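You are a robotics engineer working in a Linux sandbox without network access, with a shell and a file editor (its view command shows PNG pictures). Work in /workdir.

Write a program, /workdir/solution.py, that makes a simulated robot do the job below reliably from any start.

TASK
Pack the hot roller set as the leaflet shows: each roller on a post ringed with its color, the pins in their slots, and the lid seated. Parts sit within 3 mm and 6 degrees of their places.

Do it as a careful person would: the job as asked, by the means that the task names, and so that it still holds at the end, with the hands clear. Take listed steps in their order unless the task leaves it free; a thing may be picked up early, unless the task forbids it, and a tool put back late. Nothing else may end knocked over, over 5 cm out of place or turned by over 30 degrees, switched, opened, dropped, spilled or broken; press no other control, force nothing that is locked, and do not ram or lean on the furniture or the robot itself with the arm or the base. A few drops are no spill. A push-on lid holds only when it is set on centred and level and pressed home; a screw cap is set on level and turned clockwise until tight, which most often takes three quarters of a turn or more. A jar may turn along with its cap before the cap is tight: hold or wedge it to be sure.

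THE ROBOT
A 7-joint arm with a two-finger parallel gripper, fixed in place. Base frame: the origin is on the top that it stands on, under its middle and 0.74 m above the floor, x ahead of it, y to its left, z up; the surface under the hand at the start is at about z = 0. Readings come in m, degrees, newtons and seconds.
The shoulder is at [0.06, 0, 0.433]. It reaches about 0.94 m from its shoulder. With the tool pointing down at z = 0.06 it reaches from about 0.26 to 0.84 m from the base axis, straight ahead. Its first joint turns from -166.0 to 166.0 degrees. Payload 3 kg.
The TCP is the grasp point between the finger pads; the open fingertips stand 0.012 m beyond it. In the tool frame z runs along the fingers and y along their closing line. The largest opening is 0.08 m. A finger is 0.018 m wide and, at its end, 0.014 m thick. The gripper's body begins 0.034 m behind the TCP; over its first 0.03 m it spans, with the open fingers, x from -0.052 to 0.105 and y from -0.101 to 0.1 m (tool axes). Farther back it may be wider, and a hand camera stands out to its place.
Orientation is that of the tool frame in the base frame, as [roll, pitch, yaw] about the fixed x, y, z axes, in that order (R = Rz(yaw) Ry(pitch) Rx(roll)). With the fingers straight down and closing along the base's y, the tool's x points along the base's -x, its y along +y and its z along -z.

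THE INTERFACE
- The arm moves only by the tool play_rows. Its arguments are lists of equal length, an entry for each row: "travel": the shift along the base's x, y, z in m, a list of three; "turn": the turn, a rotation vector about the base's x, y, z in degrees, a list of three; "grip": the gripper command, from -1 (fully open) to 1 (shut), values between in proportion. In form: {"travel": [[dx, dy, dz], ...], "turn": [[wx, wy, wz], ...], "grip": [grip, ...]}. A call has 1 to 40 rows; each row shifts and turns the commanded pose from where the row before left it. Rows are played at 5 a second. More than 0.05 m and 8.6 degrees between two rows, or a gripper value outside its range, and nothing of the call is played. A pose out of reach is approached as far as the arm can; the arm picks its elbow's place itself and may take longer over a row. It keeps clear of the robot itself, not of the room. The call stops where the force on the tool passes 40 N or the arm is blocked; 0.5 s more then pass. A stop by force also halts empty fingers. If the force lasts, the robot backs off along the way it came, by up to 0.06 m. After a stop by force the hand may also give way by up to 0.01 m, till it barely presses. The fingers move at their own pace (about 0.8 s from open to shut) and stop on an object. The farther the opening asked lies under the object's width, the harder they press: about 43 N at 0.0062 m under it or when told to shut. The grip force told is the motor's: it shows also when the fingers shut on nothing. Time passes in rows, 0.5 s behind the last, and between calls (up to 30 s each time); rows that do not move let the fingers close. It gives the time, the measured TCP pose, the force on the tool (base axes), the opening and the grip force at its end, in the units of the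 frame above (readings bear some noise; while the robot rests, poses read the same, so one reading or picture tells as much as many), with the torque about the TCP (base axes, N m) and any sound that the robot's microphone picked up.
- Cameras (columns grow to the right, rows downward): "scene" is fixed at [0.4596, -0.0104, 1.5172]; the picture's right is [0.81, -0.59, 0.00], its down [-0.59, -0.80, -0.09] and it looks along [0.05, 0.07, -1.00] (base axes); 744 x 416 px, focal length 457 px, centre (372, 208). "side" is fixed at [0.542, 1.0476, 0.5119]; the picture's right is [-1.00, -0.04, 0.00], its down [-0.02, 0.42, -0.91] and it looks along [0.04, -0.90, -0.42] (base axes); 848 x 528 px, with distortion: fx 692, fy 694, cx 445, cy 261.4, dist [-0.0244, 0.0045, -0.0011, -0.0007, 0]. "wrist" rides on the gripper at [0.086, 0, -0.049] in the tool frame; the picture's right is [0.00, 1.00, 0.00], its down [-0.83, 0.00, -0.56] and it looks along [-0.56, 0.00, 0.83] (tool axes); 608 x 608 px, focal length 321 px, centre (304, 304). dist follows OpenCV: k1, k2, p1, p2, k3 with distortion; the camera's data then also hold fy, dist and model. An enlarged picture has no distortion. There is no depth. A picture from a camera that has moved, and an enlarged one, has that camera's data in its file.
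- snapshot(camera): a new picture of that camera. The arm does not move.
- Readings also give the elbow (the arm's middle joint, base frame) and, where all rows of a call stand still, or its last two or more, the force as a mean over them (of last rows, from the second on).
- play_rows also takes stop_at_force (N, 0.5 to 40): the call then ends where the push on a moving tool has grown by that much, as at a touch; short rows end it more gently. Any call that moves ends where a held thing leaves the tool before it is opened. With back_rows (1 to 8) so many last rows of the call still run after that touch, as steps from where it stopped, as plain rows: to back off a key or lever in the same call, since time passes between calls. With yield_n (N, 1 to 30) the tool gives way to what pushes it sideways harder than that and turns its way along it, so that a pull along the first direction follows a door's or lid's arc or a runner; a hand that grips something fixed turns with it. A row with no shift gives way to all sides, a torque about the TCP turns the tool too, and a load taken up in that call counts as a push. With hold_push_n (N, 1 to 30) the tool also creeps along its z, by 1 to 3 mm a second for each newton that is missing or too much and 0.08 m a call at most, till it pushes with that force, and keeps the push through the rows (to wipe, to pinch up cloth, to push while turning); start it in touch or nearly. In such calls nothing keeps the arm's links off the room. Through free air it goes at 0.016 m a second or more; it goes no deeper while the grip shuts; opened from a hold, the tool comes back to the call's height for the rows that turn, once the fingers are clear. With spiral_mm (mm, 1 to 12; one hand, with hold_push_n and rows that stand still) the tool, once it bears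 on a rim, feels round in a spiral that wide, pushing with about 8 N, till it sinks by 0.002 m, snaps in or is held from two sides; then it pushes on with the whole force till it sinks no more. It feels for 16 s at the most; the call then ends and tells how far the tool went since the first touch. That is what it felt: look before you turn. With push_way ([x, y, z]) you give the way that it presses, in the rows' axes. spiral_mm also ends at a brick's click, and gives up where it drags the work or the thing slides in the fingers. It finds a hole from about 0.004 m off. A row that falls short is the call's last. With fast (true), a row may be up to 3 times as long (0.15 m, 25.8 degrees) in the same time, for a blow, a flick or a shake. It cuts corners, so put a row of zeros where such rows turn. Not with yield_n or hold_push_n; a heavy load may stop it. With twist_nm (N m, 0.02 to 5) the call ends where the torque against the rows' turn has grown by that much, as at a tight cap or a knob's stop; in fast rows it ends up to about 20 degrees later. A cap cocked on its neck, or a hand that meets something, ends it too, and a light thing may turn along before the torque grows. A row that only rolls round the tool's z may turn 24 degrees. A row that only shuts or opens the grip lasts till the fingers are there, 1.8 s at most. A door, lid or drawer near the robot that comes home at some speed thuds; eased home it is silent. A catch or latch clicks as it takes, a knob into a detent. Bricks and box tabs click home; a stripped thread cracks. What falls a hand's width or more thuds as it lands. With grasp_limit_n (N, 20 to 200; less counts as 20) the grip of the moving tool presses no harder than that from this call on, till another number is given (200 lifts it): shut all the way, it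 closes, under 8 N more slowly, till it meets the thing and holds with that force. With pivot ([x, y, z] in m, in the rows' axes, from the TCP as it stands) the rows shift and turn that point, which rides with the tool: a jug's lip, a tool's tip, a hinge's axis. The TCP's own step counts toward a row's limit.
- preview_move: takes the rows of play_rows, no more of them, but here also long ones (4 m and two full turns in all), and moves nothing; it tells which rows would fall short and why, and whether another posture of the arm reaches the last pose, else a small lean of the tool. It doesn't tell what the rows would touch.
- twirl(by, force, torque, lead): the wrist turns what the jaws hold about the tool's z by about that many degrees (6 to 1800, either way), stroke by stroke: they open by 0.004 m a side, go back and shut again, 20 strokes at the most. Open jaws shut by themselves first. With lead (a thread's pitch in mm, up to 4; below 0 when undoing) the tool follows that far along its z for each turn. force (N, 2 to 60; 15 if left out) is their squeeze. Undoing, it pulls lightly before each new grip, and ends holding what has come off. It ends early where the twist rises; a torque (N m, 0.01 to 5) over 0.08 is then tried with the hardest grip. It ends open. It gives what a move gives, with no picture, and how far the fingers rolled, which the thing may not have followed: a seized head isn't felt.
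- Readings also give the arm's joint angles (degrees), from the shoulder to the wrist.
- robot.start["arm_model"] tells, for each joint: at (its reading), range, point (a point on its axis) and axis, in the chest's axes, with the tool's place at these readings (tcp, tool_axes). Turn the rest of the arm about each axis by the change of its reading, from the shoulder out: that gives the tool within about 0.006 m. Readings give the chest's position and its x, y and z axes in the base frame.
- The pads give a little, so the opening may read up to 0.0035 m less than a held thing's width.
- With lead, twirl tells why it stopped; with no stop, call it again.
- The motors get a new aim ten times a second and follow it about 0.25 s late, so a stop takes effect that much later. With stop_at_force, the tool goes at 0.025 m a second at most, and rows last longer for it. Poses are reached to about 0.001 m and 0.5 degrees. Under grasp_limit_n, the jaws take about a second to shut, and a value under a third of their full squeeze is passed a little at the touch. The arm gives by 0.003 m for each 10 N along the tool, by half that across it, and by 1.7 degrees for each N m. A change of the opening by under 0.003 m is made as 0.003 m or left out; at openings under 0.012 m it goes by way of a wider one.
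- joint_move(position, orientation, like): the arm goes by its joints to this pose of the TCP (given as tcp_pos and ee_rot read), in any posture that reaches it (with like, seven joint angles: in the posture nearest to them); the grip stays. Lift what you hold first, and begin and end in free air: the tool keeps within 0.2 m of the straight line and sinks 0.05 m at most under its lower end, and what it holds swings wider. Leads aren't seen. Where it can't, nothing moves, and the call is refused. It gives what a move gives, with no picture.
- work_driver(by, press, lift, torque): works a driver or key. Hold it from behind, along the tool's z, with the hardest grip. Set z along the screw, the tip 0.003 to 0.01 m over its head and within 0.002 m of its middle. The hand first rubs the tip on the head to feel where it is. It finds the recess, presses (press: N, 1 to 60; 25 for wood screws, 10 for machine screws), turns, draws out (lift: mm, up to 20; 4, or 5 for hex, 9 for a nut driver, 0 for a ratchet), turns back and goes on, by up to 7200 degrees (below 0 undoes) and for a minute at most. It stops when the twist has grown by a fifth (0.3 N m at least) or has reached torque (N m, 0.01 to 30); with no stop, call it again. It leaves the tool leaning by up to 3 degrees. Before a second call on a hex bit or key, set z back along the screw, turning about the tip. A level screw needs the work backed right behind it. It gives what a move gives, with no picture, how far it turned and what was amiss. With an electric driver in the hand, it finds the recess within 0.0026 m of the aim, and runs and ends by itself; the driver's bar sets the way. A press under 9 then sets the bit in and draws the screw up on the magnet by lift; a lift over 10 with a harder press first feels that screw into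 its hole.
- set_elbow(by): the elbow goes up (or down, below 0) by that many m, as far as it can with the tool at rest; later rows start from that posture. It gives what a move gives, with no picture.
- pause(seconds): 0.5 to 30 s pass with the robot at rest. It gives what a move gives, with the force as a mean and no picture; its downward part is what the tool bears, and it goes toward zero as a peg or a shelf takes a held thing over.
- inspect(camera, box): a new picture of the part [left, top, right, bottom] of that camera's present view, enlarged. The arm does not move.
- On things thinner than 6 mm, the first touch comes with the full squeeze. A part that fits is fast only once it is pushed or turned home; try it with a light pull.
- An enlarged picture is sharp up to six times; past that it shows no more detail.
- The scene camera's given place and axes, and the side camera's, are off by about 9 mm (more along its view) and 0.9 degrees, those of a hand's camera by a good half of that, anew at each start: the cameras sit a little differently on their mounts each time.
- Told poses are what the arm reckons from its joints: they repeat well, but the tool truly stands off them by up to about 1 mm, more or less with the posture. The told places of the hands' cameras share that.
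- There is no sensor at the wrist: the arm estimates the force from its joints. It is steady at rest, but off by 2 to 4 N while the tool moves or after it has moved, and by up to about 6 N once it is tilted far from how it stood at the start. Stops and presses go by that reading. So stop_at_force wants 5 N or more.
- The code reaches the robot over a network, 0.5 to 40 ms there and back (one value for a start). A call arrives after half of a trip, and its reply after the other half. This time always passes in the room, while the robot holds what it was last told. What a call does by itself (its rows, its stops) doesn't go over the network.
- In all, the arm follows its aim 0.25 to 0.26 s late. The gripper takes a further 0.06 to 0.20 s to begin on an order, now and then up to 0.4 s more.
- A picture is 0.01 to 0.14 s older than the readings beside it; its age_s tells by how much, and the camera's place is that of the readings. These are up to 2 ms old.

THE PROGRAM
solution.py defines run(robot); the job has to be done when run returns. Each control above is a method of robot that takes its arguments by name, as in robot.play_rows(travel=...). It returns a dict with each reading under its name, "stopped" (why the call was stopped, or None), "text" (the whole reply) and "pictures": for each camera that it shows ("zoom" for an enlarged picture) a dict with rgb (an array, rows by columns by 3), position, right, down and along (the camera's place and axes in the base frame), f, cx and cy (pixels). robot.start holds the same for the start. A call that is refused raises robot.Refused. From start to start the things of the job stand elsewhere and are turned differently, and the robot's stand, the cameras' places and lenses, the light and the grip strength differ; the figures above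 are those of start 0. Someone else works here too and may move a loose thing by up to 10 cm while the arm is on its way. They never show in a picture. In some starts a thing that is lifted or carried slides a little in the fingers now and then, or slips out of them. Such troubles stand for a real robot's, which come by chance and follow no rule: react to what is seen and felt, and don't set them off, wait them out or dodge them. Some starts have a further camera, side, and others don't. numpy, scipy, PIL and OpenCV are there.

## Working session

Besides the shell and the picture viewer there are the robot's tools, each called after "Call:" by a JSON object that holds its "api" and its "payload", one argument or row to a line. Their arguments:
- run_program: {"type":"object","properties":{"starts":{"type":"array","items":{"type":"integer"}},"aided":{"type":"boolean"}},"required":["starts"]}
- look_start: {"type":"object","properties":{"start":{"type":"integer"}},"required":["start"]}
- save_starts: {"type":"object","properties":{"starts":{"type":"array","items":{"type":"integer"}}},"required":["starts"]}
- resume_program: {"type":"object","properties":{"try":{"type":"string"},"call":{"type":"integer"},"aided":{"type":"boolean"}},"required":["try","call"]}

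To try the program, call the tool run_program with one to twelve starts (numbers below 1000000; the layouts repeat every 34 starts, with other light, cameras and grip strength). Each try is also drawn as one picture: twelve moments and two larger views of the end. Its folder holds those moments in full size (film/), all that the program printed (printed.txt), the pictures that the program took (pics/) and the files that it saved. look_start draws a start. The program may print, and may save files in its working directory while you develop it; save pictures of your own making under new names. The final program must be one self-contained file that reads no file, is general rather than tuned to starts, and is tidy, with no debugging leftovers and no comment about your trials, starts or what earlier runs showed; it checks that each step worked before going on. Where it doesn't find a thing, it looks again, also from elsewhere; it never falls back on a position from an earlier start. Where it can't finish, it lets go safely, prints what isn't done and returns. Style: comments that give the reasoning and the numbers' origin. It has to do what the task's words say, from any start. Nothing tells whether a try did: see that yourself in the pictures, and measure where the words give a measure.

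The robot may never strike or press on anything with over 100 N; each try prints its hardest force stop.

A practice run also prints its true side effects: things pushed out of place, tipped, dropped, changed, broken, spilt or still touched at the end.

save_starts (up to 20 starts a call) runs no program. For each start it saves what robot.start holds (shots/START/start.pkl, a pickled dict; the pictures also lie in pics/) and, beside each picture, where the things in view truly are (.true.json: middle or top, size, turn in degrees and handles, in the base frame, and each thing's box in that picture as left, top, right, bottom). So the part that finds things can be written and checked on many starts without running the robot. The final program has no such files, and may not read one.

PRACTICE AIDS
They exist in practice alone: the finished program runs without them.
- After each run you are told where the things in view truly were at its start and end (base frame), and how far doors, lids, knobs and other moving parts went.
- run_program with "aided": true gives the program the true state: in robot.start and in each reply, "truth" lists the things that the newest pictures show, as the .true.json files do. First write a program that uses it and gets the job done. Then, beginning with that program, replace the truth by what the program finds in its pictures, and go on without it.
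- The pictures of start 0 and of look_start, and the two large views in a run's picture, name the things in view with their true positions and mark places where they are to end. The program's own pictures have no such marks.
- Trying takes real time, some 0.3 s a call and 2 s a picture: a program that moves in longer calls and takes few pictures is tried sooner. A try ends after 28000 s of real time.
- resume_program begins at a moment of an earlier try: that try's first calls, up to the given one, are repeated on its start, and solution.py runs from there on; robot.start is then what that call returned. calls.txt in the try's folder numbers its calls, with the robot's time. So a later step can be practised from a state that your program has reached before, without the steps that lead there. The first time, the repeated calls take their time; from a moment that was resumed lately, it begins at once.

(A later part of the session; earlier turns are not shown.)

```bash
cd /workdir && cat src/c_world.py src/d_motion.py
```

```text
# ---------------------------------------------------------------------------------------------
# What is known about the table

@dataclass(eq=False)
class Part:
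    kind: str
    frame: np.ndarray
    distance: float = 0.0                    # from the camera, when it was measured
    seen_in: View = None
    askew: bool = False                      # fallen over, or resting on something else


def solid(kind):
    """Points all over a part, for keeping clear of it."""
    if kind == 'lid':
        return np.vstack([box_surface(LID, 0.012), box_surface(LID_HANDLE, 0.006)])
    if kind == 'pin':                        # a finger slides past the head's rounded edges
        head = np.array(PIN_HEAD) + [(0, 0), (0.001, -0.001), (0, 0)]
        return np.vstack([box_surface(head, 0.006), lattice(PIN_LEGS, [0], [0, 0.015, 0.03])])
    return np.vstack([circle(ROLLER_RADIUS[kind] * share, ROLLER_HEIGHT * level)
                      for share, level in ((1, 1), (0.5, 1), (1, 0.75), (1, 0.5), (1, 0.25), (1, 0))])


def packed(kind):
    """Points all over the room that a part may take up in its seat."""
    leans = (-PIN_LEAN, PIN_LEAN) if kind == 'pin' else (0,)
    return np.vstack([solid(kind) + (0, lean, 0) for lean in leans])


def post(kind):
    return np.vstack([circle(POST_TIP_RADIUS[kind] + 0.003, z, 8)
                      for z in np.linspace(0, POST_TOP - DECK[2][1], 4)])


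HEATER_SOLID = np.vstack([box_surface(box, 0.012) for box in (HEATER_BASE, DECK, PIN_BLOCK)]
                         + [post(kind) + at for kind, at in SEATS if kind in ROLLER_RADIUS])
LEAFLET_SOLID = leaflet_points(np.linspace(-0.5, 0.5, 36) * LEAFLET_WIDTH,
                               np.linspace(0, LEAFLET_HEIGHT, 24))
# The plate and the arm's foot, a column of about 0.09 m radius.
ROBOT_SOLID = np.vstack([box_surface(PLATE, 0.012)] + [circle(0.09, z, 40) + (SHOULDER[0], 0, 0)
                                                       for z in np.arange(0.1, 0.5, 0.015)])


def is_home(kind, frame, seat):
    """Within the task's 3 mm and 6 degrees. A lid caught on the deck's edge is 1.4 degrees off."""
    off = local(seat, apply(frame, (0, 0, 0.031))) - (0, 0, 0.031)
    lean = np.degrees(np.arccos(min(frame[2, 2], 1)))
    yaw = 0 if kind in ROLLER_RADIUS else (angles(frame)[0] - angles(seat)[0] + 90) % 180 - 90
    return (np.linalg.norm(off) < 0.003 and abs(off[2]) < 0.002 and abs(yaw) < 6
            and lean < (0.9 if kind == 'lid' else 6))


class World:
    def __init__(self):
        self.heater = self.leaflet = self.rack = None
        self.loose = []                      # parts that are still to be packed
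        self.filled = set()                  # indices into SEATS

    def seat(self, index):
        return self.heater @ pose(SEATS[index][1])

    def open_seats(self, kind):
        return [i for i, (k, _) in enumerate(SEATS) if k == kind and i not in self.filled]

    def parts(self, kind):
        return [part for part in self.loose if part.kind == kind]

    def missing(self, kind):
        return len(self.open_seats(kind)) - len(self.parts(kind))

    def obstacles(self, but=(), rack=True):
        things = [(self.heater, HEATER_SOLID), (self.leaflet, LEAFLET_SOLID),
                  (self.rack if rack else None, box_surface(RACK, 0.01))]
        things += [(self.seat(index), packed(SEATS[index][0])) for index in self.filled]
        things += [(part.frame, solid(part.kind)) for part in self.loose if part not in but]
        return np.vstack([ROBOT_SOLID] + [apply(frame, points) for frame, points in things
                                          if frame is not None])

    def measure_heater(self, views, guess=None):
        """Fits the heater anew; False if its edges aren't there. A real shift needs more proof."""
        frame, share = fit(views, heater_shape(self.filled), self.heater if guess is None else guess,
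                           ON_TABLE, reaches=(6, 3, 2))
        agrees = share > (0.55 if apart(frame, self.heater) < 0.0025 else 0.7)
        if agrees:
            self.heater = frame
        return agrees

    def is_seated(self, views, index):
        """Whether the newest view shows a seat's part home; the lid's height takes two views."""
        kind, seat = SEATS[index][0], self.seat(index)
        if kind in ROLLER_RADIUS:
            return any(np.linalg.norm(dot[:2] - seat[:2, 3]) < 0.003
                       for dot in find_dots(views[-1], kind, seat[2, 3] + ROLLER_HEIGHT))
        if kind == 'lid':
            frame, share = fit(views, part_shape(kind), seat, ANYHOW)
            return len(views) > 1 and share > 0.5 and is_home(kind, frame, seat)
        frame, share = fit(views[-1:], part_shape(kind), seat, ON_TABLE)
        return share > 0.5 and (np.abs(local(seat, frame[:3, 3])[:2]) < (0.003, 0.003 + PIN_LEAN)).all()

    def behind_leaflet(self, view, points):
        """Which points the leaflet hides; paint seen there belongs to its drawings."""
        eye, spots = local(self.leaflet, view.frame()[:3, 3]), local(self.leaflet, points)
        before, behind = (p[..., :1] - p[..., 2:] * LEAFLET_LEAN for p in (eye, spots))
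        crossing = eye + (spots - eye) * before / (before - behind + 1e-9)
        return (((before * behind)[..., 0] < 0) & (np.abs(crossing[..., 1]) < LEAFLET_WIDTH / 2)
                & (crossing[..., 2] < LEAFLET_HEIGHT))

    def could_stand_at(self, view, kind, point):
        """Whether paint seen at this point may be that of a part standing on the table."""
        others = [apply(self.seat(i), packed(kind)) for i in self.filled if SEATS[i][0] == kind]
        others += [apply(part.frame, body(kind)) for part in self.parts(kind) if part.askew]
        return (polar(point)[0] < 0.95 and view.shows(point[None])[0]
                and not self.behind_leaflet(view, point)
                and (np.abs(local(self.heater, point)[:2]) > np.array(HEATER_BASE)[:2, 1]).any()
                and not any(view.sample(view.hull_mask(other), point[None])[0] for other in others))

    def standing_parts(self, view, kind):
        """The poses of the standing parts of one kind that a picture shows."""
        if kind in ROLLER_RADIUS:
            frames = [pose((dot[0], dot[1], 0)) for dot in find_dots(view, kind, ROLLER_HEIGHT)
                      if self.could_stand_at(view, kind, dot)]
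            # A roller on its side shows a dot as well, but no body below that.
            return [frame for frame in frames if painted_share(view, kind, frame) > 0.6]
        height = middle(kind, standing(kind))[2]
        patches = [(mask, view.on_plane(pixel, height)) for mask, pixel in blobs(view.paint(kind))]
        frames = [match_blob(view, mask, point, kind) for mask, point in patches
                  if self.could_stand_at(view, kind, point)]
        frames = [frame for frame in frames if frame is not None]
        if kind == 'lid':
            return frames
        # A pin that lies flat can look like one that stands, but only the rack holds pins up.
        known = [part.frame for part in self.parts(kind) if not part.askew]
        return [frame for frame in frames if any(apart(frame, other) < 0.015 for other in known)
                or sum(apart(frame, other) < 0.07 for other in frames) > 1]

    def update(self, view):
        """Notes the parts that a picture shows, and forgets those whose place it shows empty."""
        for kind in filter(self.open_seats, KINDS):
            for frame in self.standing_parts(view, kind):
                self.note(Part(kind, frame, np.linalg.norm(view.frame()[:3, 3] - frame[:3, 3]), view))
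        self.loose = [part for part in self.loose if part.askew
                      or not view.shows(apply(part.frame, body(part.kind))).all()
                      or painted_share(view, part.kind, part.frame) > 0.1]
        spots = np.array([pin.frame[:2, 3] for pin in self.parts('pin') if not pin.askew])
        if len(spots) == 5 and cdist(spots, spots).max() < 0.14:    # the rack is under its pins
            row = np.linalg.svd(spots - spots.mean(0))[2][0]
            self.rack = pose(np.append(spots.mean(0), 0), np.degrees(np.arctan2(-row[0], row[1])))

    def note(self, new):
        # Two things can't stand nearer together than this; for pins it is half the rack's pitch.
        same = {'pin': 0.015, 'lid': 0.14}.get(new.kind, 0.025)
        for old in self.parts(new.kind):
            distance = np.linalg.norm(middle(old.kind, old.frame) - middle(new.kind, new.frame))
            if distance < same:
                self.loose.remove(old)
                if new.distance > max(0.3, old.distance) and distance < 0.015 and not old.askew:
                    new.frame, new.distance = old.frame, old.distance   # the closer look was better
        self.loose.append(new)

    def evidence(self, view, kind):
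        """1 on paint that nothing known accounts for, -1 off the paint, 0 where neither is sure."""
        things = [(part.kind, apply(part.frame, body(part.kind))) for part in self.loose]
        for index, (other, _) in enumerate(SEATS[:-1]):
            if index in self.filled:
                things.append((other, apply(self.seat(index), packed(other))))
            elif other in ROLLER_RADIUS:     # the shiny post mirrors its ring
                things += [(other, apply(self.seat(index), points))
                           for points in (post(other), circle(ROLLER_RADIUS[other], 0))]
        paint = cv2.morphologyEx(view.paint(kind), cv2.MORPH_OPEN, np.ones((3, 3), np.uint8))
        image = (2 * paint - 1) * view.clear
        for other, points in things:
            if local(view.frame(), points)[:, 2].min() > 0.02:
                hull = cv2.dilate(view.hull_mask(points), np.ones((7, 7), np.uint8)) > 0
                image[hull & ((image < 0) | (other in (kind, 'lid')))] = 0
        ground = view.on_plane(np.dstack(np.indices(image.shape)[::-1]), 0)
        image[self.behind_leaflet(view, ground) & (image > 0)] = 0
        return image

    def hints(self, view, kind):
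        """Places where a picture shows enough unexplained paint for a part, the likeliest first."""
        hints = []
        for mask, pixel in blobs(self.evidence(view, kind) > 0):
            point = view.on_plane(pixel, 0.04)
            scale = local(view.frame(), point)[2] / view.focal
            # Edge-on, a pin's head shows 100 mm2, and the other parts at least 500 mm2.
            size = mask.sum() * scale ** 2 / (100e-6 if kind == 'pin' else 500e-6)
            if polar(point)[0] < 0.95 and 0.4 < size < 15:
                hints.append((size, point))
        return [point for _, point in sorted(hints, key=lambda hint: -hint[0])]

    def adopt(self, kind, frame):
        """Takes in a part that was measured in any attitude: it may be home, standing or askew."""
        for index in self.open_seats(kind):
            if is_home(kind, frame, self.seat(index)):
                self.filled.add(index)
                return
        # On the bare table its height and lean are known better than they can be measured.
        centre, axis = middle(kind, frame), frame[:3, 2]
        stances = [(standing(kind), angles(frame)[0])]
        stances += [(lying(kind), np.degrees(np.arctan2(axis[1], axis[0])))] * (kind != 'lid')
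        for stance, yaw in stances:
            rest = pose(yaw=yaw) @ stance
            rest[:2, 3] += (centre - middle(kind, rest))[:2]
            leeway = {'lid': 1.5, 'pin': 15}.get(kind, 6)
            if (abs(middle(kind, rest)[2] - centre[2]) < 0.003
                    and rest[:3, 2] @ axis > np.cos(np.radians(leeway))):
                return self.note(Part(kind, rest, askew=stance[2, 2] < 0.5))
        self.note(Part(kind, frame, askew=True))


# ---------------------------------------------------------------------------------------------
# Where the hand can go

HOVER = 0.06             # above a grip: the camera sees the part there, clear of the fingertips
CRUISE = 0.12            # nothing loose is higher than 0.111, so hand and load travel above this
INNER = 0.33             # at this radius the hand can turn freely beside the arm's foot
WRIST_TURN = (-105, 195)                     # hand's yaw less its bearing: joint 7, with a margin
TOUCH = 10               # N: well over the force reading's drift of 2 to 4 N


def wrist_turn(hand):
    """The hand's yaw less its bearing, counted without a jump inside the range of joint 7."""
    return (angles(hand)[0] - polar(hand[:3, 3])[1] + 135) % 360 - 135


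def backed_off(hand, distance):
    """As nearly straight above as the hand can go while its pads stay in their planes."""
    up = (0, 0, 1) - hand[2, 1] * hand[:3, 1]
    return pose(distance * up / np.linalg.norm(up)) @ hand


def arm_line(hand):
    """Joint 7, joint 6, the forearm's end and the raised elbow; None if out of reach."""
    up = hand[:3, 2]
    top = hand[:3, 3] + WRIST_HEIGHT * up
    across = (SHOULDER - top) - (SHOULDER - top) @ up * up
    across /= np.linalg.norm(across) + 1e-9
    wrist = top + WRIST_OFFSET * across
    span = np.linalg.norm(wrist - SHOULDER)
    turn = (np.degrees(np.arctan2(across @ hand[:3, 1], -across @ hand[:3, 0])) + 135) % 360 - 135
    # Joint 4 folds the arm to a span of 0.2 at the least.
    if not (0.215 < span < UPPER_ARM + FOREARM - 0.0015 and WRIST_TURN[0] <= turn <= WRIST_TURN[1]):
        return None
    line = (wrist - SHOULDER) / span
    along = (UPPER_ARM ** 2 - FOREARM ** 2 + span ** 2) / (2 * span)
    rise = np.array([0, 0, 1]) - line[2] * line
    rise *= np.sqrt(UPPER_ARM ** 2 - along ** 2) / np.linalg.norm(rise)
    return top, wrist, wrist + FOREARM_BEND * np.cross(across, up), SHOULDER + along * line + rise


class Bulk:
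    """The room that the hand takes up at some opening, and its load if it has one."""

    def __init__(self, gap, kind=None, held=None):
        self.groups = [(np.eye(4), np.array(finger_boxes(gap) + list(HAND_BODY), float))]
        if held is not None:
            points = solid(kind)
            self.groups.append((held, np.stack([points.min(0), points.max(0)], 1)[None]))

    def lowest(self, hand):
        return min((apply(hand @ frame, boxes.mean(2))[:, 2]
                    - np.ptp(boxes, axis=2) / 2 @ np.abs((hand @ frame)[2, :3])).min()
                   for frame, boxes in self.groups)

    def lifted(self, hand, floor):
        """The pose straight above at which nothing hangs lower than floor."""
        return raised(hand, max(0, floor - self.lowest(hand)))

    def distance(self, hand, points):
        """From the nearest of these points, up to 0.03."""
        room = 0.03
        for frame, boxes in self.groups:
            spots = local(hand @ frame, points)
            near = (spots > boxes[..., 0].min(0) - room) & (spots < boxes[..., 1].max(0) + room)
            room = box_distance(boxes, spots[near.all(1)]).min(initial=room)
        return room

    def clearance(self, hand, obstacles):
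        """The least room round hand, load and forearm, up to 0.03; -1 if out of reach."""
        line = arm_line(hand)
        if line is None:
            return -1.0
        lowest = self.lowest(hand)
        room = min(lowest, self.distance(hand, obstacles[obstacles[:, 2] > lowest - 0.03]))
        links = np.vstack([np.linspace(*line[:2], 3), np.linspace(*line[2:], 10)])
        underside = links[:, 2].min() - LINK_RADIUS
        high = obstacles[obstacles[:, 2] > underside - 0.03]
        high = high[polar(high.T)[0] > 0.2]  # the arm keeps its links clear of its own foot
        return min(room, underside, cdist(links, high).min(initial=1) - LINK_RADIUS)


def leg(start, goal):
    """Poses from start to goal, a row apart, on a straight line that bends round the arm's foot.

    A straight line between two places on the table can't meet a wall, as an arc could.
    """
    def coordinates(hand):
        return np.array([*polar(hand[:3, 3]), hand[2, 3], wrist_turn(hand), *angles(hand)[1:]])

    first, last = coordinates(start), coordinates(goal)
    share = np.linspace(0, 1, 200)
    radius, bearing, z, turn, tilt, roll = (first + np.outer(share, last - first)).T
    sweep = np.radians(np.clip(abs(last[1] - first[1]), 0.01, 170))
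    chord = first[0] * last[0] * np.sin(sweep) / (first[0] * np.sin(share * sweep)
                                                  + last[0] * np.sin((1 - share) * sweep))
    radius = np.maximum(chord, np.interp(share, (0, 1), np.minimum((first[0], last[0]), INNER)))
    places = cartesian(radius, bearing, z).T
    turns = np.c_[bearing + turn, tilt, roll]
    # A row may be 0.05 m and 8.6 degrees long; these steps stay well under that.
    effort = np.maximum(np.linalg.norm(np.diff(places, axis=0), axis=1) / 0.035,
                        np.abs(np.diff(turns, axis=0)).sum(1) / 7.5) + 1e-9
    effort = np.append(0, np.cumsum(effort))
    stations = np.linspace(0, effort[-1], int(effort[-1]) + 2)[1:]
    rows = np.stack([np.interp(stations, effort, column) for column in np.c_[places, turns].T], 1)
    return [pose(row[:3], *row[3:]) for row in rows]


def routes(start, goal, bulk, obstacles):
    """Ways from start to goal with room for the hand and its load, the most direct first.

    Each rises straight up, crosses over at some height and radius, and comes straight down.
    """
    def crossing(hand, height, outer, upright):
        via = bulk.lifted(pose(hand[:3, 3], angles(hand)[0]) if upright else hand, height)
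        radius, bearing = polar(via[:3, 3])
        via[:3, 3] = cartesian(np.clip(radius, INNER * (outer < 1), outer), bearing, via[2, 3])
        return via

    def through(*stops):
        return [hand for a, b in zip(stops, stops[1:]) if not np.allclose(a, b, atol=1e-5)
                for hand in leg(a, b)]

    if apart(start, goal) < 0.02 and turned(start, goal) < 12:
        yield leg(start, goal)
    # Beside the arm's foot there may be no room to rise; a steep hand may have to right itself.
    for floor, upright in itertools.product((CRUISE, 0), (False, True)):
        first, last = bulk.lifted(start, floor), bulk.lifted(goal, floor)
        ends = min(bulk.clearance(hand, obstacles) for hand in (first, last))
        needed = np.clip(ends - 0.003, -0.002, 0.012)
        for rise, outer in itertools.product((0.015, 0.06, 0.11, 0.17), (1, 0.65, 0.5, INNER)):
            across = through(first, crossing(start, CRUISE + rise, outer, upright),
                             crossing(goal, CRUISE + rise, outer, upright), last)
            if all(bulk.clearance(hand, obstacles) >= needed for hand in across):
                yield through(start, first) + across + through(last, goal) + [goal]


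class Setback(Exception):
    """A step went wrong in a way that another look and another try may mend."""


class Arm:
    """The robot's controls, in poses of the hand."""

    SQUEEZE = 30         # N: firm for parts of a few grams, and shuts the jaws gently

    def __init__(self, robot):
        self.robot, self.reading = robot, robot.start
        self.grip = 1 - 2 * min(self.gap / MAX_GAP, 1)
        self.wary = False                    # after a bump: every move is slow and ends at a touch

    @property
    def hand(self):
        frame = pose(self.reading['tcp_pos'], *self.reading['ee_rot'][::-1])
        frame[:3, :3] = frame[:3, :3] @ TOOL_TO_HAND
        return frame

    @property
    def gap(self):
        return self.reading['finger_gap']

    def rows(self, path):
        steps = list(zip([self.hand] + path, path))
        turns = Rotation.from_matrix([b[:3, :3] @ a[:3, :3].T for a, b in steps])
        return {'travel': [(b[:3, 3] - a[:3, 3]).tolist() for a, b in steps],
                'turn': turns.as_rotvec(degrees=True).tolist(), 'grip': [self.grip] * len(steps)}

    def can_follow(self, path):
        outline = path[::-1][::len(path) // 39 + 1][::-1]
        try:
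            return 'would fall short' not in self.robot.preview_move(**self.rows(outline))
        except self.robot.Refused:           # longer than a preview may be
            return False

    def follow(self, path, guarded=False):
        """Plays a path, and a row at rest so that the readings settle; gives why it stopped."""
        limit = {'stop_at_force': TOUCH if guarded else 2 * TOUCH} if guarded or self.wary else {}
        rows = self.rows(path + path[-1:])
        for first in range(0, len(path) + 1, 40):
            piece = {name: values[first:first + 40] for name, values in rows.items()}
            self.reading = self.robot.play_rows(**piece, **limit)
            if self.reading['stopped']:
                return self.reading['stopped']
        return None

    def move(self, goal, guarded=False):
        return self.follow(leg(self.hand, goal), guarded)

    def set_gap(self, gap):
        self.grip = 1 - 2 * min(gap / MAX_GAP, 1)
        self.reading = self.robot.play_rows(travel=[[0, 0, 0]], turn=[[0, 0, 0]], grip=[self.grip],
                                            grasp_limit_n=self.SQUEEZE)

    def wait(self, seconds):
        self.reading = self.robot.pause(seconds=seconds)

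    def raise_elbow(self):
        """The elbow sags sideways on long swings; the reach is reckoned with it up."""
        line = arm_line(self.hand)
        sag = 0 if line is None else float(line[-1][2] - self.reading['elbow'][2])
        if sag > 0.012:
            self.reading = self.robot.set_elbow(by=sag)
```

```bash
cd /workdir && cat src/e_plan.py
```

```text
# ---------------------------------------------------------------------------------------------
# Choosing grips

@dataclass(eq=False)
class Grasp:
    grip: np.ndarray     # the hand's pose in the part's frame
    width: float
    cost: float          # weighed against millimetres of clearance
    slack: float = 0.008                     # how much wider than the part the fingers come down

    @property
    def approach_gap(self):
        return min(self.width + self.slack, MAX_GAP)

    @property
    def release_gap(self):                   # under 0.012 the jaws would open wider first
        return max(self.width + 0.006, 0.0125)


TILTS = (0, 10, -10, 20, -20, 30, -30, 40, -40, 50)      # about the closing line: pads stay flat


def tip_depth(tilt):
    """How far the fingertips' lowest corner lies under the TCP."""
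    return 0.012 * np.cos(np.radians(tilt)) + 0.009 * abs(np.sin(np.radians(tilt)))


def top_grasps(kind):
    """Ways to hold a part from its top."""
    found = []
    for tilt in TILTS:
        if kind == 'lid':
            # The fingertips stay 5 mm over the lid's top, across the handle or end to end. A grip
            # off the middle wins a few millimetres of reach.
            x, z = 0.005 * np.sin(np.radians(tilt)), LID[2][1] + 0.005 + tip_depth(tilt)
            holds = [(x + shift, z, 0, 0.016, abs(shift) * 333) for shift in (0, 0.015, -0.015)]
            holds += [(x, z, 90, 0.068, 3), (x + 0.004 * np.sign(tilt), z, 90, 0.068, 6)]
        elif kind == 'pin':
            # Across the head, which sets a leaning pin straight; nearly shut where pins are close.
            # Held end to end it keeps its lean and has to be felt into its slot.
            holds = [(0, PIN_HEIGHT, 0, 0.006, 0), (0, PIN_HEIGHT, 0, 0.006, 3, 0.0035),
                     (0, PIN_HEIGHT + 0.003, 0, 0.006, 4), (0, PIN_HEIGHT, 90, 0.023, 14)]
        else:
            holds = [(0, ROLLER_HEIGHT - depth, 0, 2 * ROLLER_RADIUS[kind], cost)
                     for depth, cost in ((0.012, 0), (0.004, 2))]
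        found += [Grasp(pose(yaw=yaw) @ pose((x, 0, z), 0, tilt), width, cost + abs(tilt) / 5, *more)
                  for x, z, yaw, width, cost, *more in holds]
    if kind == 'lid':                        # the lid is wide enough to meet a leaning hand
        top = box_surface(LID, 0.01)
        found = [grasp for grasp in found if Bulk(grasp.width).distance(grasp.grip, top) > 0.0015]
    return found


def side_grasps(kind):
    """Ways to hold a roller or pin that lies on the table, the fingertips 1.5 mm or more above it.

    A hand that leans by 45 degrees toward the part's top can set it upright by leaning as far the
    other way. The other grips serve to lay it down again, better turned or more in the open.
    """
    found = []
    for tilt in (0, 15, -25, 30, 45):
        low = tip_depth(tilt) + 0.0015
        if kind == 'pin':                    # only the fingertips' lowest corner reaches its head
            corner = apply(pose(tilt=tilt), (0.009 * np.sign(tilt), 0, -0.012))[0]
            holds = [(0.054 - side * corner, low, 90 - 90 * side, 0.023) for side in (-1, 1)]
        else:                                # raised by 8 mm, the pads still reach past its axis
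            radius = ROLLER_RADIUS[kind]
            holds = [(spot, max(radius, low), yaw, 2 * radius)
                     for spot in (0.058, 0.05, 0.031, 0.004) for yaw in (0, 180)]
            holds += [(0.031, radius + 0.008, yaw, 2 * radius) for yaw in (0, 180)]
            holds += [(0.031, max(radius + rise, low), yaw, ROLLER_HEIGHT)      # end to end
                      for yaw in (90, -90) for rise in (0, 0.008)]
        found += [Grasp(np.linalg.inv(lying(kind)) @ pose((spot - 0.031, 0, z), yaw, tilt), width,
                        abs(tilt) / 15 + 100 * abs(spot - 0.045) + 600 * (z - low), 0.012)
                  for spot, z, yaw, width in holds]
    return found


def grasps(part):
    return top_grasps(part.kind) + (side_grasps(part.kind)
                                    if part.askew and part.kind != 'lid' else [])


def symmetries(kind, step=15):
    return [pose(yaw=yaw) for yaw in range(0, 360, step if kind in ROLLER_RADIUS else 180)]


def nearest_hand(frame, kind, grip, like):
    """Of the hand's poses that hold a part at frame with this grip, the one most like another."""
    return max((frame @ turn @ grip for turn in symmetries(kind, 1)),
               key=lambda hand: np.trace(hand[:3, :3].T @ like[:3, :3]))


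def hand_options(frame, kind, grasp, gap, obstacles, drops=(0,)):
    """(merit, hand pose, drop) for each way to hold a part at frame that leaves room, best first.

    drop is how far above that pose the part has to be let go for the hand to keep clear.
    """
    bulk = Bulk(gap)
    obstacles = obstacles[np.linalg.norm(obstacles[:, :2] - frame[:2, 3], axis=1) < 0.45]
    # A part on the heater has to pass over its neighbours.
    foot = apply(frame, solid(kind))[:, 2].min()
    rise = max(HOVER, CRUISE - foot) if foot > 0.02 else HOVER
    options = []
    for hand in (frame @ turn @ grasp.grip for turn in symmetries(kind)):
        # The hand comes from above: it leans by 70 degrees at most, and by 35 along its pads.
        if hand[2, 2] < 0.34 or abs(hand[2, 1]) > 0.57:
            continue
        above = bulk.clearance(raised(hand, rise), obstacles)
        for drop in drops if above > 0.001 else ():
            room = min(above, bulk.clearance(raised(hand, drop), obstacles))
            if room > 0.001:
                merit = (1000 * min(room, 0.008) - 300 * drop - 10 * abs(hand[2, 1])
                         - abs(wrist_turn(hand) - 20) / 100)
                options.append((merit, hand, drop))
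            if room > min(0.006, above - 1e-6):
                break
    return sorted(options, key=lambda option: -option[0])


# ---------------------------------------------------------------------------------------------
# Choosing the next move

# How far a part is into its seat when it is home. Two fifths of that are enough to guide it, so a
# roller or a pin may be let go early where the hand has no room.
ENGAGEMENT = dict.fromkeys(ROLLER_RADIUS, POST_TOP - DECK[2][1])
ENGAGEMENT.update(pin=PIN_BLOCK[2][1] - 0.049, lid=DECK[2][1] - DECK[2][0])


@dataclass
class Plan:
    part: Part
    seat: int                                # None: the part is only moved, for a better grip
    grasp: Grasp
    pick: np.ndarray                         # poses of the hand
    place: np.ndarray
    drop: float
    merit: float

    @property
    def draws_rack(self):
        return self.seat is None and self.part.kind == 'pin' and not self.part.askew


class Planner:
    def __init__(self, world, arm):
        self.world, self.arm = world, arm
        self.table = []                      # (view, where it shows the bare table)
        self.mishaps = []                    # poses of the hand in plans that went wrong
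        self.verdicts = {}                   # the robot's answers on poses of the hand
        self.drawn = np.zeros(3)             # how far the rack is from where it stood

    def picks(self, part, choices, obstacles=None):
        obstacles = self.world.obstacles(but=[part]) if obstacles is None else obstacles
        return {grasp: hand_options(part.frame, part.kind, grasp, grasp.approach_gap, obstacles)
                for grasp in choices}

    def places(self, kind, frame, choices, obstacles, drops=(0,)):
        # A pin next door may be brushed as the fingers open: it is loose in its slot.
        return {grasp: hand_options(frame, kind, grasp, grasp.width if kind == 'pin'
                                    else grasp.release_gap, obstacles, drops) for grasp in choices}

    @staticmethod
    def combine(part, seat, picks, places):
        """Plans that take a part up and put it down with one and the same grip."""
        return [Plan(part, seat, grasp, pick, place, drop, up + down - grasp.cost)
                for grasp in places for up, pick, _ in picks[grasp][:3]
                for down, place, drop in places[grasp][:3]]

    def reaches(self, hand):
        key = hand.round(4).tobytes()
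        if key not in self.verdicts:
            high = raised(hand, HOVER)
            outside = high.copy()
            outside[:3, 3] = cartesian(0.45, polar(hand[:3, 3])[1], 0.25)
            self.verdicts[key] = self.arm.can_follow(
                leg(self.arm.hand, outside) + leg(outside, high) + leg(high, hand))
        return self.verdicts[key]

    def best(self, plans):
        """The best plan that the robot's own preview passes, or None; mishaps count against it."""
        def rank(plan):
            return 5 * sum(apart(hand, old) < 0.015 and turned(hand, old) < 8 for old in self.mishaps
                           for hand in (plan.pick, plan.place)) - plan.merit

        return next((plan for plan in sorted(plans, key=rank)[:60]
                     if self.reaches(plan.pick) and self.reaches(raised(plan.place, plan.drop))), None)

    def free_spots(self, part):
        """Bare places at an easy radius where a part can be set down, the nearest first."""
        obstacles = self.world.obstacles(but=[part])
        obstacles = obstacles[obstacles[:, 2] < 0.15]
        # A lying part needs room for a leaning hand as well.
        size = LID[0][1] if part.kind == 'lid' else 0.07 if part.askew else 0.02
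        spots = [pose(cartesian(radius, bearing, 0)) for bearing in range(-90, 91, 6)
                 for radius in np.arange(0.4 if part.askew else 0.32, 0.66, 0.04)]
        for spot in sorted(spots, key=lambda spot: apart(spot, part.frame)):
            if np.linalg.norm(obstacles[:, :2] - spot[:2, 3], axis=1).min() > size + 0.035:
                ring = apply(spot, circle(size + 0.03, 0))
                seen = np.max([view.sample(image * view.clear, ring) for view, image in self.table], 0)
                if seen.mean() > 0.9 and apart(spot, part.frame) > 0.05:
                    yield spot

    def regrip(self, part, picks):
        """A plan to set a part down where the hand can take it better: upright, if that can be."""
        kind, obstacles = part.kind, self.world.obstacles(but=[part])
        picks = {grasp: options for grasp, options in picks.items() if options}
        spots = list(itertools.islice(self.free_spots(part), 0, 24, 3)) if picks else []
        frames = [spot @ pose(yaw=angles(part.frame)[0]) for spot in spots if kind != 'pin']
        # The hand will lean toward a lying part's top, which it can't do away from the arm's base.
        frames += [spot @ pose(yaw=polar(spot[:3, 3])[1] + turn) @ lying(kind)
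                   for spot in spots for turn in (160, 90) if part.askew and kind != 'lid']
        plans = (self.best(self.combine(part, None, picks, self.places(kind, frame, picks, obstacles)))
                 for frame in frames)
        return next(filter(None, plans), None)

    def pin_room(self, pin, shift):
        """The merit of the best grip on a pin, by itself, if the rack were shifted so."""
        picks = self.picks(Part('pin', pose(shift) @ pin.frame), top_grasps('pin'),
                           self.world.obstacles(but=self.world.parts('pin'), rack=False))
        return max((options[0][0] - grasp.cost for grasp, options in picks.items() if options),
                   default=-99)

    def draw(self, pins, shift):
        """A plan to slide the rack by one of these pins; held near its middle, it turns least."""
        others = self.world.obstacles(but=self.world.parts('pin'), rack=False)
        return self.best([
            Plan(pin, None, grasp, pick, pose(shift) @ pick, 0,
                 merit - grasp.cost - 50 * apart(pin.frame, self.world.rack))
            for pin in pins for grasp, options in self.picks(pin, top_grasps('pin')).items()
            for merit, pick, _ in options
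            if Bulk(grasp.approach_gap).clearance(pose(shift) @ pick, others) > 0.002])

    def draw_out(self):
        """A plan to slide a rack that stands hard by the arm's foot to where there is more room."""
        world = self.world
        pins = world.parts('pin')
        if world.rack is None or len(pins) < 5 or np.linalg.norm(self.drawn) > 0.01:
            return None
        others = world.obstacles(but=pins, rack=False)

        def gain(shift):                     # the room of the end pins, less a price for the way
            ends = sorted(pins, key=lambda pin: local(world.rack, pin.frame[:3, 3])[1])[::4]
            return min([4] + [self.pin_room(pin, shift) for pin in ends]) - 80 * np.hypot(*shift[:2])

        if gain(np.zeros(3)) >= 0:
            return None
        shifts = [shift for length in (0.03, 0.07) for shift in circle(length, 0, 12)
                  if min(box_distance(RACK, local(pose(shift * share) @ world.rack, others)).min()
                         for share in (0.5, 1)) > 0.008]
        shifts = sorted([np.zeros(3)] + shifts, key=gain, reverse=True)
        plans = (self.draw(pins, shift) for shift in itertools.takewhile(np.any, shifts))
        return next(filter(None, plans), None)

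    def choose_among(self, parts):
        """Room only shrinks as the heater fills, so the part or seat with the least goes first."""
        world, kind, askew, choices = self.world, parts[0].kind, parts[0].askew, grasps(parts[0])
        picks = {part: self.picks(part, choices) for part in parts}
        usable = [grasp for grasp in choices if any(picks[part][grasp] for part in parts)]
        obstacles = world.obstacles(but=parts if askew else ())
        drops = np.linspace(0, 0.6 * ENGAGEMENT[kind], 5) if kind != 'lid' else (0,)
        places = {seat: self.places(kind, world.seat(seat), usable, obstacles, drops)
                  for seat in world.open_seats(kind)}
        plans = [plan for part in parts for seat in places
                 for plan in self.combine(part, seat, picks[part], places[seat])]
        groups = [(part, [plan for plan in plans if plan.part is part]) for part in parts]
        groups += [(None, [plan for plan in plans if plan.seat == seat]) for seat in places]
        for part, group in sorted(groups, key=lambda entry: max(
                (plan.merit for plan in entry[1]), default=-np.inf)):
            plan = self.best(group)
            if part is not None and (askew or kind != 'pin'):
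                plan = plan or self.regrip(part, picks[part])
            elif part is not None and (plan is None or plan.merit < 2):
                plan = self.draw_out() or plan
            if plan is not None:
                return plan
        return None

    def choose(self, kind):
        """The next move with a part of this kind, or None; those that are askew come first."""
        upright = [part for part in self.world.parts(kind) if not part.askew]
        if kind == 'pin' and upright and np.linalg.norm(self.drawn) > 0.035:
            # The rack has to end within 5 cm of its place, so one pin stays to draw it back by.
            last = max(upright, key=lambda pin: self.pin_room(pin, -0.8 * self.drawn))
            upright.remove(last)
            if not upright:
                return self.draw([last], -0.8 * self.drawn)
        batches = [[part] for part in self.world.parts(kind) if part.askew] + [upright]
        return next(filter(None, (self.choose_among(batch) for batch in batches if batch)), None)
```

```bash
cd /workdir && cat src/f_job.py
```

```text
# ---------------------------------------------------------------------------------------------
# The job

# Radius and first bearing of the rounds of pictures; each shows the table from other places.
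SWEEPS = ((0.31, 90), (0.36, 105), (0.42, 90))
# Shifts along and across the pads with which a part is lowered in turn, until it goes in. Posts
# and slots take a part from 2.5 mm off.
FEELING = ((0, 0), (0.002, 0), (-0.002, 0), (0, 0.0015), (0, -0.0015),
           (0.004, 0), (-0.004, 0), (0.0065, 0), (-0.0065, 0))
PATIENCE = 16            # steps in a row that may pass without another part packed


def name(kind):
    return f'{kind} roller' if kind in ROLLER_RADIUS else kind


class Job:
    def __init__(self, robot):
        self.robot, self.arm, self.camera, self.world = robot, Arm(robot), Camera(), World()
        self.planner = Planner(self.world, self.arm)
        self.sweeps = itertools.cycle(SWEEPS)
        self.surveyed = False
        self.kind = None                     # the leaflet's step in hand
        self.carried = None                  # the plan, while its part is in the fingers
        self.doubt = None                    # a place that has to be looked at before going on

    # -- moving and looking

    @property
    def held(self):
        return None if self.carried is None else np.linalg.inv(self.carried.grasp.grip)

    @property
    def bulk(self):
        return Bulk(self.arm.gap, self.kind, self.held)

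    def route(self, goal):
        ways = routes(self.arm.hand, goal, self.bulk, self.world.obstacles())
        return next((path for path in itertools.islice(ways, 8) if self.arm.can_follow(path)), None)

    def travel(self, goal, path=None):
        path = path or self.route(goal)
        if path is None:
            raise Setback('there is no free way for the arm')
        stopped = self.arm.follow(path)
        self.check_hold(stopped)
        self.arm.wary |= bool(stopped)
        if stopped or np.linalg.norm(self.arm.hand[:3, 3] - goal[:3, 3]) > 0.005:
            raise Setback('the arm did not arrive')
        self.arm.raise_elbow()

    def go_over(self, point, height, turn=None, past=0.025):
        """Takes the camera above a point, with the wrist as near to turn as there is room for.

        The camera looks down just behind the TCP, which therefore goes a little past the point.
        """
        turn = wrist_turn(self.arm.hand) if turn is None else turn
        radius, bearing = polar(point)
        bulk, obstacles = self.bulk, self.world.obstacles()
        turns = sorted(range(-90, 181, 30), key=lambda option: abs(option - turn))
        for rise, inward, option in itertools.product((0, 0.06, 0.12), (0, 0.08, 0.16), turns):
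            hand = pose(cartesian(max(radius - inward, 0.27), bearing, height + rise),
                        bearing + option) @ pose((past, 0, 0))
            if local(hand, point)[0] > -0.08 and bulk.clearance(hand, obstacles) > 0.02:
                path = self.route(hand)
                if path is not None:
                    return self.travel(hand, path)
        raise Setback('there is no place to look from')

    def picture(self):
        load = None if self.carried is None else apply(self.held, body(self.kind))
        picture = self.robot.snapshot(camera='wrist')['pictures']['wrist']
        return View(self.camera, picture, self.arm.hand, self.arm.gap, load)

    def look(self):
        view = self.picture()
        self.world.update(view)
        return view

    def sweep(self):
        """Pictures all round, from above the leaflet's top; each shows what the last one hid."""
        radius, end = next(self.sweeps)
        bearings = range(-end, end + 1, 30)
        for bearing in bearings[::-1] if polar(self.arm.hand[:3, 3])[1] > 0 else bearings:
            self.travel(pose(cartesian(radius, bearing, 0.38), bearing, 8))
            if self.arm.gap < MAX_GAP - 0.005:
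                self.arm.set_gap(MAX_GAP)
            yield self.picture()

    # -- getting to know the table

    def survey(self):
        world = self.world
        self.arm.move(self.bulk.lifted(self.arm.hand, LEAFLET_HEIGHT + 0.1))
        views = list(self.sweep())
        self.camera.mount = np.zeros(6)
        self.camera.balance(views)
        for view in views:
            view.develop()
        world.heater = find_heater(views, world.filled)
        world.leaflet = None if world.heater is None else find_leaflet(views, world.heater)
        if world.leaflet is None:
            raise Setback('the heater or the leaflet is not to be seen')
        self.calibrate()
        for view in views:
            view.develop()
        better = find_leaflet(views, world.heater)
        world.leaflet = world.leaflet if better is None else better
        for view in views:
            world.update(view)
        self.planner.table = list(zip(views, table_likeness(views, world.heater)))
        self.surveyed = True
        for kind in KINDS:                   # a part that wasn't seen might be run into
            if world.missing(kind) > 0:
                self.seek(kind, None)

    def calibrate(self):
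        """A mount that is off makes the heater seem to move as the hand turns round it."""
        world, views = self.world, []
        for turn, along, height in ((-90, 0.05, 0.24), (0, -0.05, 0.2),
                                    (90, 0.05, 0.2), (180, -0.05, 0.24)):
            self.go_over(apply(world.heater, (along, 0, 0)), height, turn)
            views.append(self.picture())
        world.heater, share = fit(views, heater_shape(world.filled), world.heater, ON_TABLE,
                                  reaches=(14, 10, 7, 5, 3, 2, 2), calibrate=True)
        if share < 0.75:
            raise Setback('the pictures of the heater do not agree')

    def find_heater_again(self):
        world = self.world
        for turn in (0, 90, -90):
            self.go_over(world.heater[:3, 3], 0.36, turn)
            view = self.picture()
            if world.measure_heater([view]):
                return
            guess = find_heater([view], world.filled)
            if guess is not None and world.measure_heater([view], guess):
                return
        raise Setback('the heater is not where it was')

    def search(self, near):
        """Pictures of ever more of the table: round a place, if one is given, then all over."""
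        for height, turn in ((0.2, None), (0.28, 120), (0.28, 0)) if near is not None else ():
            self.go_over(near, height, turn)
            yield self.picture()
        yield from self.sweep()

    def seek(self, kind, near):
        """Looks for a part until one is found, or none is missing."""
        world, examined = self.world, []
        wanted = max(world.missing(kind) - 1, 0)
        for view in self.search(near):
            world.update(view)
            for hint in world.hints(view, kind)[:2]:
                if (world.missing(kind) > wanted
                        and sum(np.linalg.norm(hint - old) < 0.04 for old in examined) < 2):
                    examined.append(hint)
                    with contextlib.suppress(Setback):
                        self.examine(kind, hint)
            if world.missing(kind) <= wanted:
                return
        raise Setback(f'a {name(kind)} is not to be seen')

    def examine(self, kind, point):
        """Measures a part in any attitude, in slanting views from four sides."""
        world, missing, views = self.world, self.world.missing(kind), []
        turns = (-90, 0, 90, 180)
        for turn in turns if wrist_turn(self.arm.hand) < 45 else turns[::-1]:
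            self.go_over(point, 0.3 if kind == 'lid' else 0.2, turn, past=-0.05)
            views.append(self.look())
            if world.missing(kind) < missing:                # it simply stands there
                return
        world.measure_heater(views)
        frame = locate(views, [world.evidence(view, kind) for view in views], kind, point)
        if frame is not None:
            world.adopt(kind, frame)

    def verify(self, seats):
        """Looks, from here and then from other sides, until each seat is seen to hold its part."""
        world, views = self.world, []
        for turn in (None, 0, 90, 180):
            point = np.mean([world.seat(seat)[:3, 3] for seat in seats], axis=0)
            if turn is not None:             # a slanting view shows a part that sits too high
                self.go_over(point, 0.3 if len(SEATS) - 1 in seats else 0.22, turn, past=-0.05)
            views.append(self.look())
            world.measure_heater(views[-2:])
            seats = [seat for seat in seats if not world.is_seated(views, seat)]
            if not seats:
                return
        world.filled -= set(seats)
        self.doubt = point
        raise Setback(f'a {name(SEATS[seats[0]][0])} is not seated')

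    # -- one part

    def mistrust(self, part):
        """Has a part's place looked at again; one that is askew has to be measured anew."""
        self.doubt = middle(part.kind, part.frame)
        if part.askew and part in self.world.loose:
            self.world.loose.remove(part)

    def approach(self, plan):
        """Brings the open hand over the part and measures it anew; False if the plan is void."""
        world, old = self.world, plan.part
        self.arm.set_gap(plan.grasp.approach_gap)
        self.travel(backed_off(plan.pick, HOVER))
        view = self.look()
        if old.askew:                        # it has just been measured, and from four sides
            return old in world.loose
        seen = [part for part in world.parts(old.kind) if part.seen_in is view]
        part = min(seen, key=lambda part: apart(part.frame, old.frame), default=None)
        if old in world.loose:
            world.loose.remove(old)
        if part is None or apart(part.frame, old.frame) > 0.01:
            if world.missing(old.kind) > 0:
                self.mistrust(old)
            return False
        pick = nearest_hand(part.frame, part.kind, plan.grasp.grip, plan.pick)
        if turned(pick, plan.pick) > 8 or self.bulk.clearance(pick, world.obstacles([part])) < 0:
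            return False
        if plan.draws_rack:
            plan.place = pose(pick[:3, 3] - plan.pick[:3, 3]) @ plan.place
        plan.part, plan.pick = part, pick
        return True

    def grip(self, plan):
        arm, part = self.arm, plan.part
        arm.move(backed_off(plan.pick, HOVER - 0.01))
        arm.move(plan.pick, guarded=True)
        if np.linalg.norm(arm.hand[:3, 3] - plan.pick[:3, 3]) < 0.003:
            arm.set_gap(0)
            if abs(arm.gap - plan.grasp.width) < 0.004:      # the pads give by up to 0.0035
                return
            arm.set_gap(max(arm.gap + 0.006, plan.grasp.approach_gap))
        arm.move(backed_off(plan.pick, HOVER), guarded=True)
        self.mistrust(part)
        raise Setback(f'the fingers did not get hold of the {name(part.kind)}')

    def check_hold(self, stopped=None):
        """Makes sure that the carried part, if any, is still between the fingers."""
        if self.carried is None:
            return
        if stopped:                          # the fingers may not have closed on nothing yet
            self.arm.set_gap(0)
        if self.arm.gap < 0.002:
            self.carried, self.doubt = None, self.arm.hand[:3, 3]
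            self.arm.wait(3)                 # for it to come to rest
            raise Setback(f'the {name(self.kind)} slipped out of the fingers')

    def draw_rack(self, plan):
        """Slides the rack along by the pin that is in the fingers."""
        arm, world = self.arm, self.world
        arm.move(plan.place, guarded=True)
        shift = pose(np.append((arm.hand - plan.pick)[:2, 3], 0))
        self.planner.drawn += shift[:3, 3]
        world.rack = shift @ world.rack
        for pin in world.parts('pin'):
            pin.frame = shift @ pin.frame
        arm.set_gap(plan.grasp.release_gap)
        arm.move(raised(arm.hand, HOVER))
        self.doubt = world.rack[:3, 3]

    def lift(self, plan):
        self.world.loose.remove(plan.part)
        self.carried = plan
        # Slowly at first, so that the part slides off whatever it touches.
        self.check_hold(self.arm.move(raised(plan.pick, 0.03), guarded=True))
        self.check_hold(self.arm.move(raised(plan.pick, HOVER)))

    def aim(self, plan):
        """Looks at the part's place from straight above it; gives the hand's goal."""
        world, goal = self.world, plan.place
        if plan.seat is None:
            self.travel(self.bulk.lifted(goal, HOVER))
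            self.look()
            if self.bulk.distance(goal, world.obstacles()) < 0:
                raise Setback('the place is not free')
            return goal
        measured = False
        while True:
            goal = nearest_hand(world.seat(plan.seat), self.kind, plan.grasp.grip, goal)
            if measured and apart(goal, self.arm.hand) < 0.01 and turned(goal, self.arm.hand) < 8:
                break
            self.travel(self.bulk.lifted(goal, CRUISE))
            if not (world.measure_heater([self.picture()]) or measured):
                self.find_heater_again()
            measured = True
        if Bulk(plan.grasp.width).clearance(raised(goal, plan.drop), world.obstacles()) < -0.002:
            raise Setback('there is no room for the hand at the seat')
        return goal

    def put(self, plan):
        """Lowers the part under a force limit; where it meets an edge, tries again close by."""
        arm, kind = self.arm, self.kind
        # It may have slid down in the fingers by 5 mm. A touch higher up than this is a miss.
        limit = 0.012
        if plan.seat is not None and kind != 'lid':
            limit = ENGAGEMENT[kind] - (0.005 if kind == 'pin' else 0.016)
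        for x, y in FEELING:
            goal = self.aim(plan)
            goal = pose(apply(pose(yaw=angles(goal)[0]), (x, y, 0))) @ goal
            self.check_hold(arm.move(raised(goal, arm.hand[2, 3] - goal[2, 3] - 0.005)))
            # The arm gives by 3 mm under 10 N, which presses the lid home.
            press = 0.003 if kind == 'lid' else 0.001
            self.check_hold(arm.move(raised(goal, plan.drop - press), guarded=True))
            if arm.hand[2, 3] - goal[2, 3] < limit:
                return self.let_go()
            self.check_hold(arm.move(raised(arm.hand, 0.02)))
        raise Setback(f'the {name(kind)} does not go into its place')

    def let_go(self):
        plan, self.carried = self.carried, None
        self.arm.set_gap(plan.grasp.release_gap)
        self.doubt = middle(self.kind, self.arm.hand @ np.linalg.inv(plan.grasp.grip))
        self.arm.move(backed_off(self.arm.hand, HOVER + 0.01))

    def put_back(self):
        """Sets the carried part down where it came from or, failing that, where the hand is."""
        arm, pick = self.arm, self.carried.pick
        with contextlib.suppress(Setback):
            self.travel(raised(pick, HOVER))
        if self.carried is not None:
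            arm.move(raised(arm.hand, pick[2, 3] - arm.hand[2, 3]), guarded=True)
            self.let_go()

    def handle(self, plan):
        if not self.approach(plan):
            return
        self.grip(plan)
        if plan.draws_rack:
            return self.draw_rack(plan)
        self.lift(plan)
        self.put(plan)
        if plan.seat is not None:
            self.world.filled.add(plan.seat)
            self.doubt, self.arm.wary, self.planner.mishaps = None, False, []
            self.verify([plan.seat])

    # -- the whole of it

    def begin(self, kind):
        """What is due before a step of the leaflet."""
        world = self.world
        if kind == 'pin' and world.parts(kind):              # seen from afar, they can't be parted
            self.doubt = np.mean([pin.frame[:3, 3] for pin in world.parts(kind)], axis=0)
        if kind == 'lid':                                    # nothing can be mended under it
            self.go_over(world.heater[:3, 3], 0.22, past=-0.05)
            self.verify(sorted(world.filled))
        self.kind = kind

    def step(self):
        """Does the next thing that the state of the table calls for."""
        world = self.world
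        if not self.surveyed:
            return self.survey()
        if self.carried is not None:
            return self.put_back()
        kind = next(filter(world.open_seats, KINDS))
        if kind != self.kind:
            self.begin(kind)
        if self.doubt is not None or not world.parts(kind):
            near, self.doubt = self.doubt, None
            return self.seek(kind, near)
        plan = self.planner.choose(kind)
        if plan is None:
            self.mistrust(max(world.parts(kind), key=lambda part: (part.askew, part.distance)))
            raise Setback(f'no grip leaves room for the {name(kind)}')
        try:
            self.handle(plan)
        except Setback:
            self.planner.mishaps += [plan.pick, plan.place]
            raise

    def pack(self):
        most = idle = 0
        while len(self.world.filled) < len(SEATS) and idle < PATIENCE:
            try:
                self.step()
            except (Setback, self.robot.Refused) as trouble:
                print(f'Setback: {trouble}.')
            idle = 0 if len(self.world.filled) > most else idle + 1
            most = max(most, len(self.world.filled))

    def wind_up(self):
        """Leaves the hand empty and clear of everything, and says how far the job got."""
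        with contextlib.suppress(Setback, self.robot.Refused):
            if self.carried is not None:
                self.put_back()
            self.arm.move(self.bulk.lifted(self.arm.hand, CRUISE + HOVER), guarded=True)
        left = [f'{len(self.world.open_seats(kind))} x {name(kind)}'
                for kind in filter(self.world.open_seats, KINDS)]
        print(f'Not done; still to be packed: {", ".join(left)}.' if left
              else 'Done: all rollers and pins are packed and the lid is seated.')


def run(robot):
    job = Job(robot)
    try:
        job.pack()
    finally:
        job.wind_up()
```

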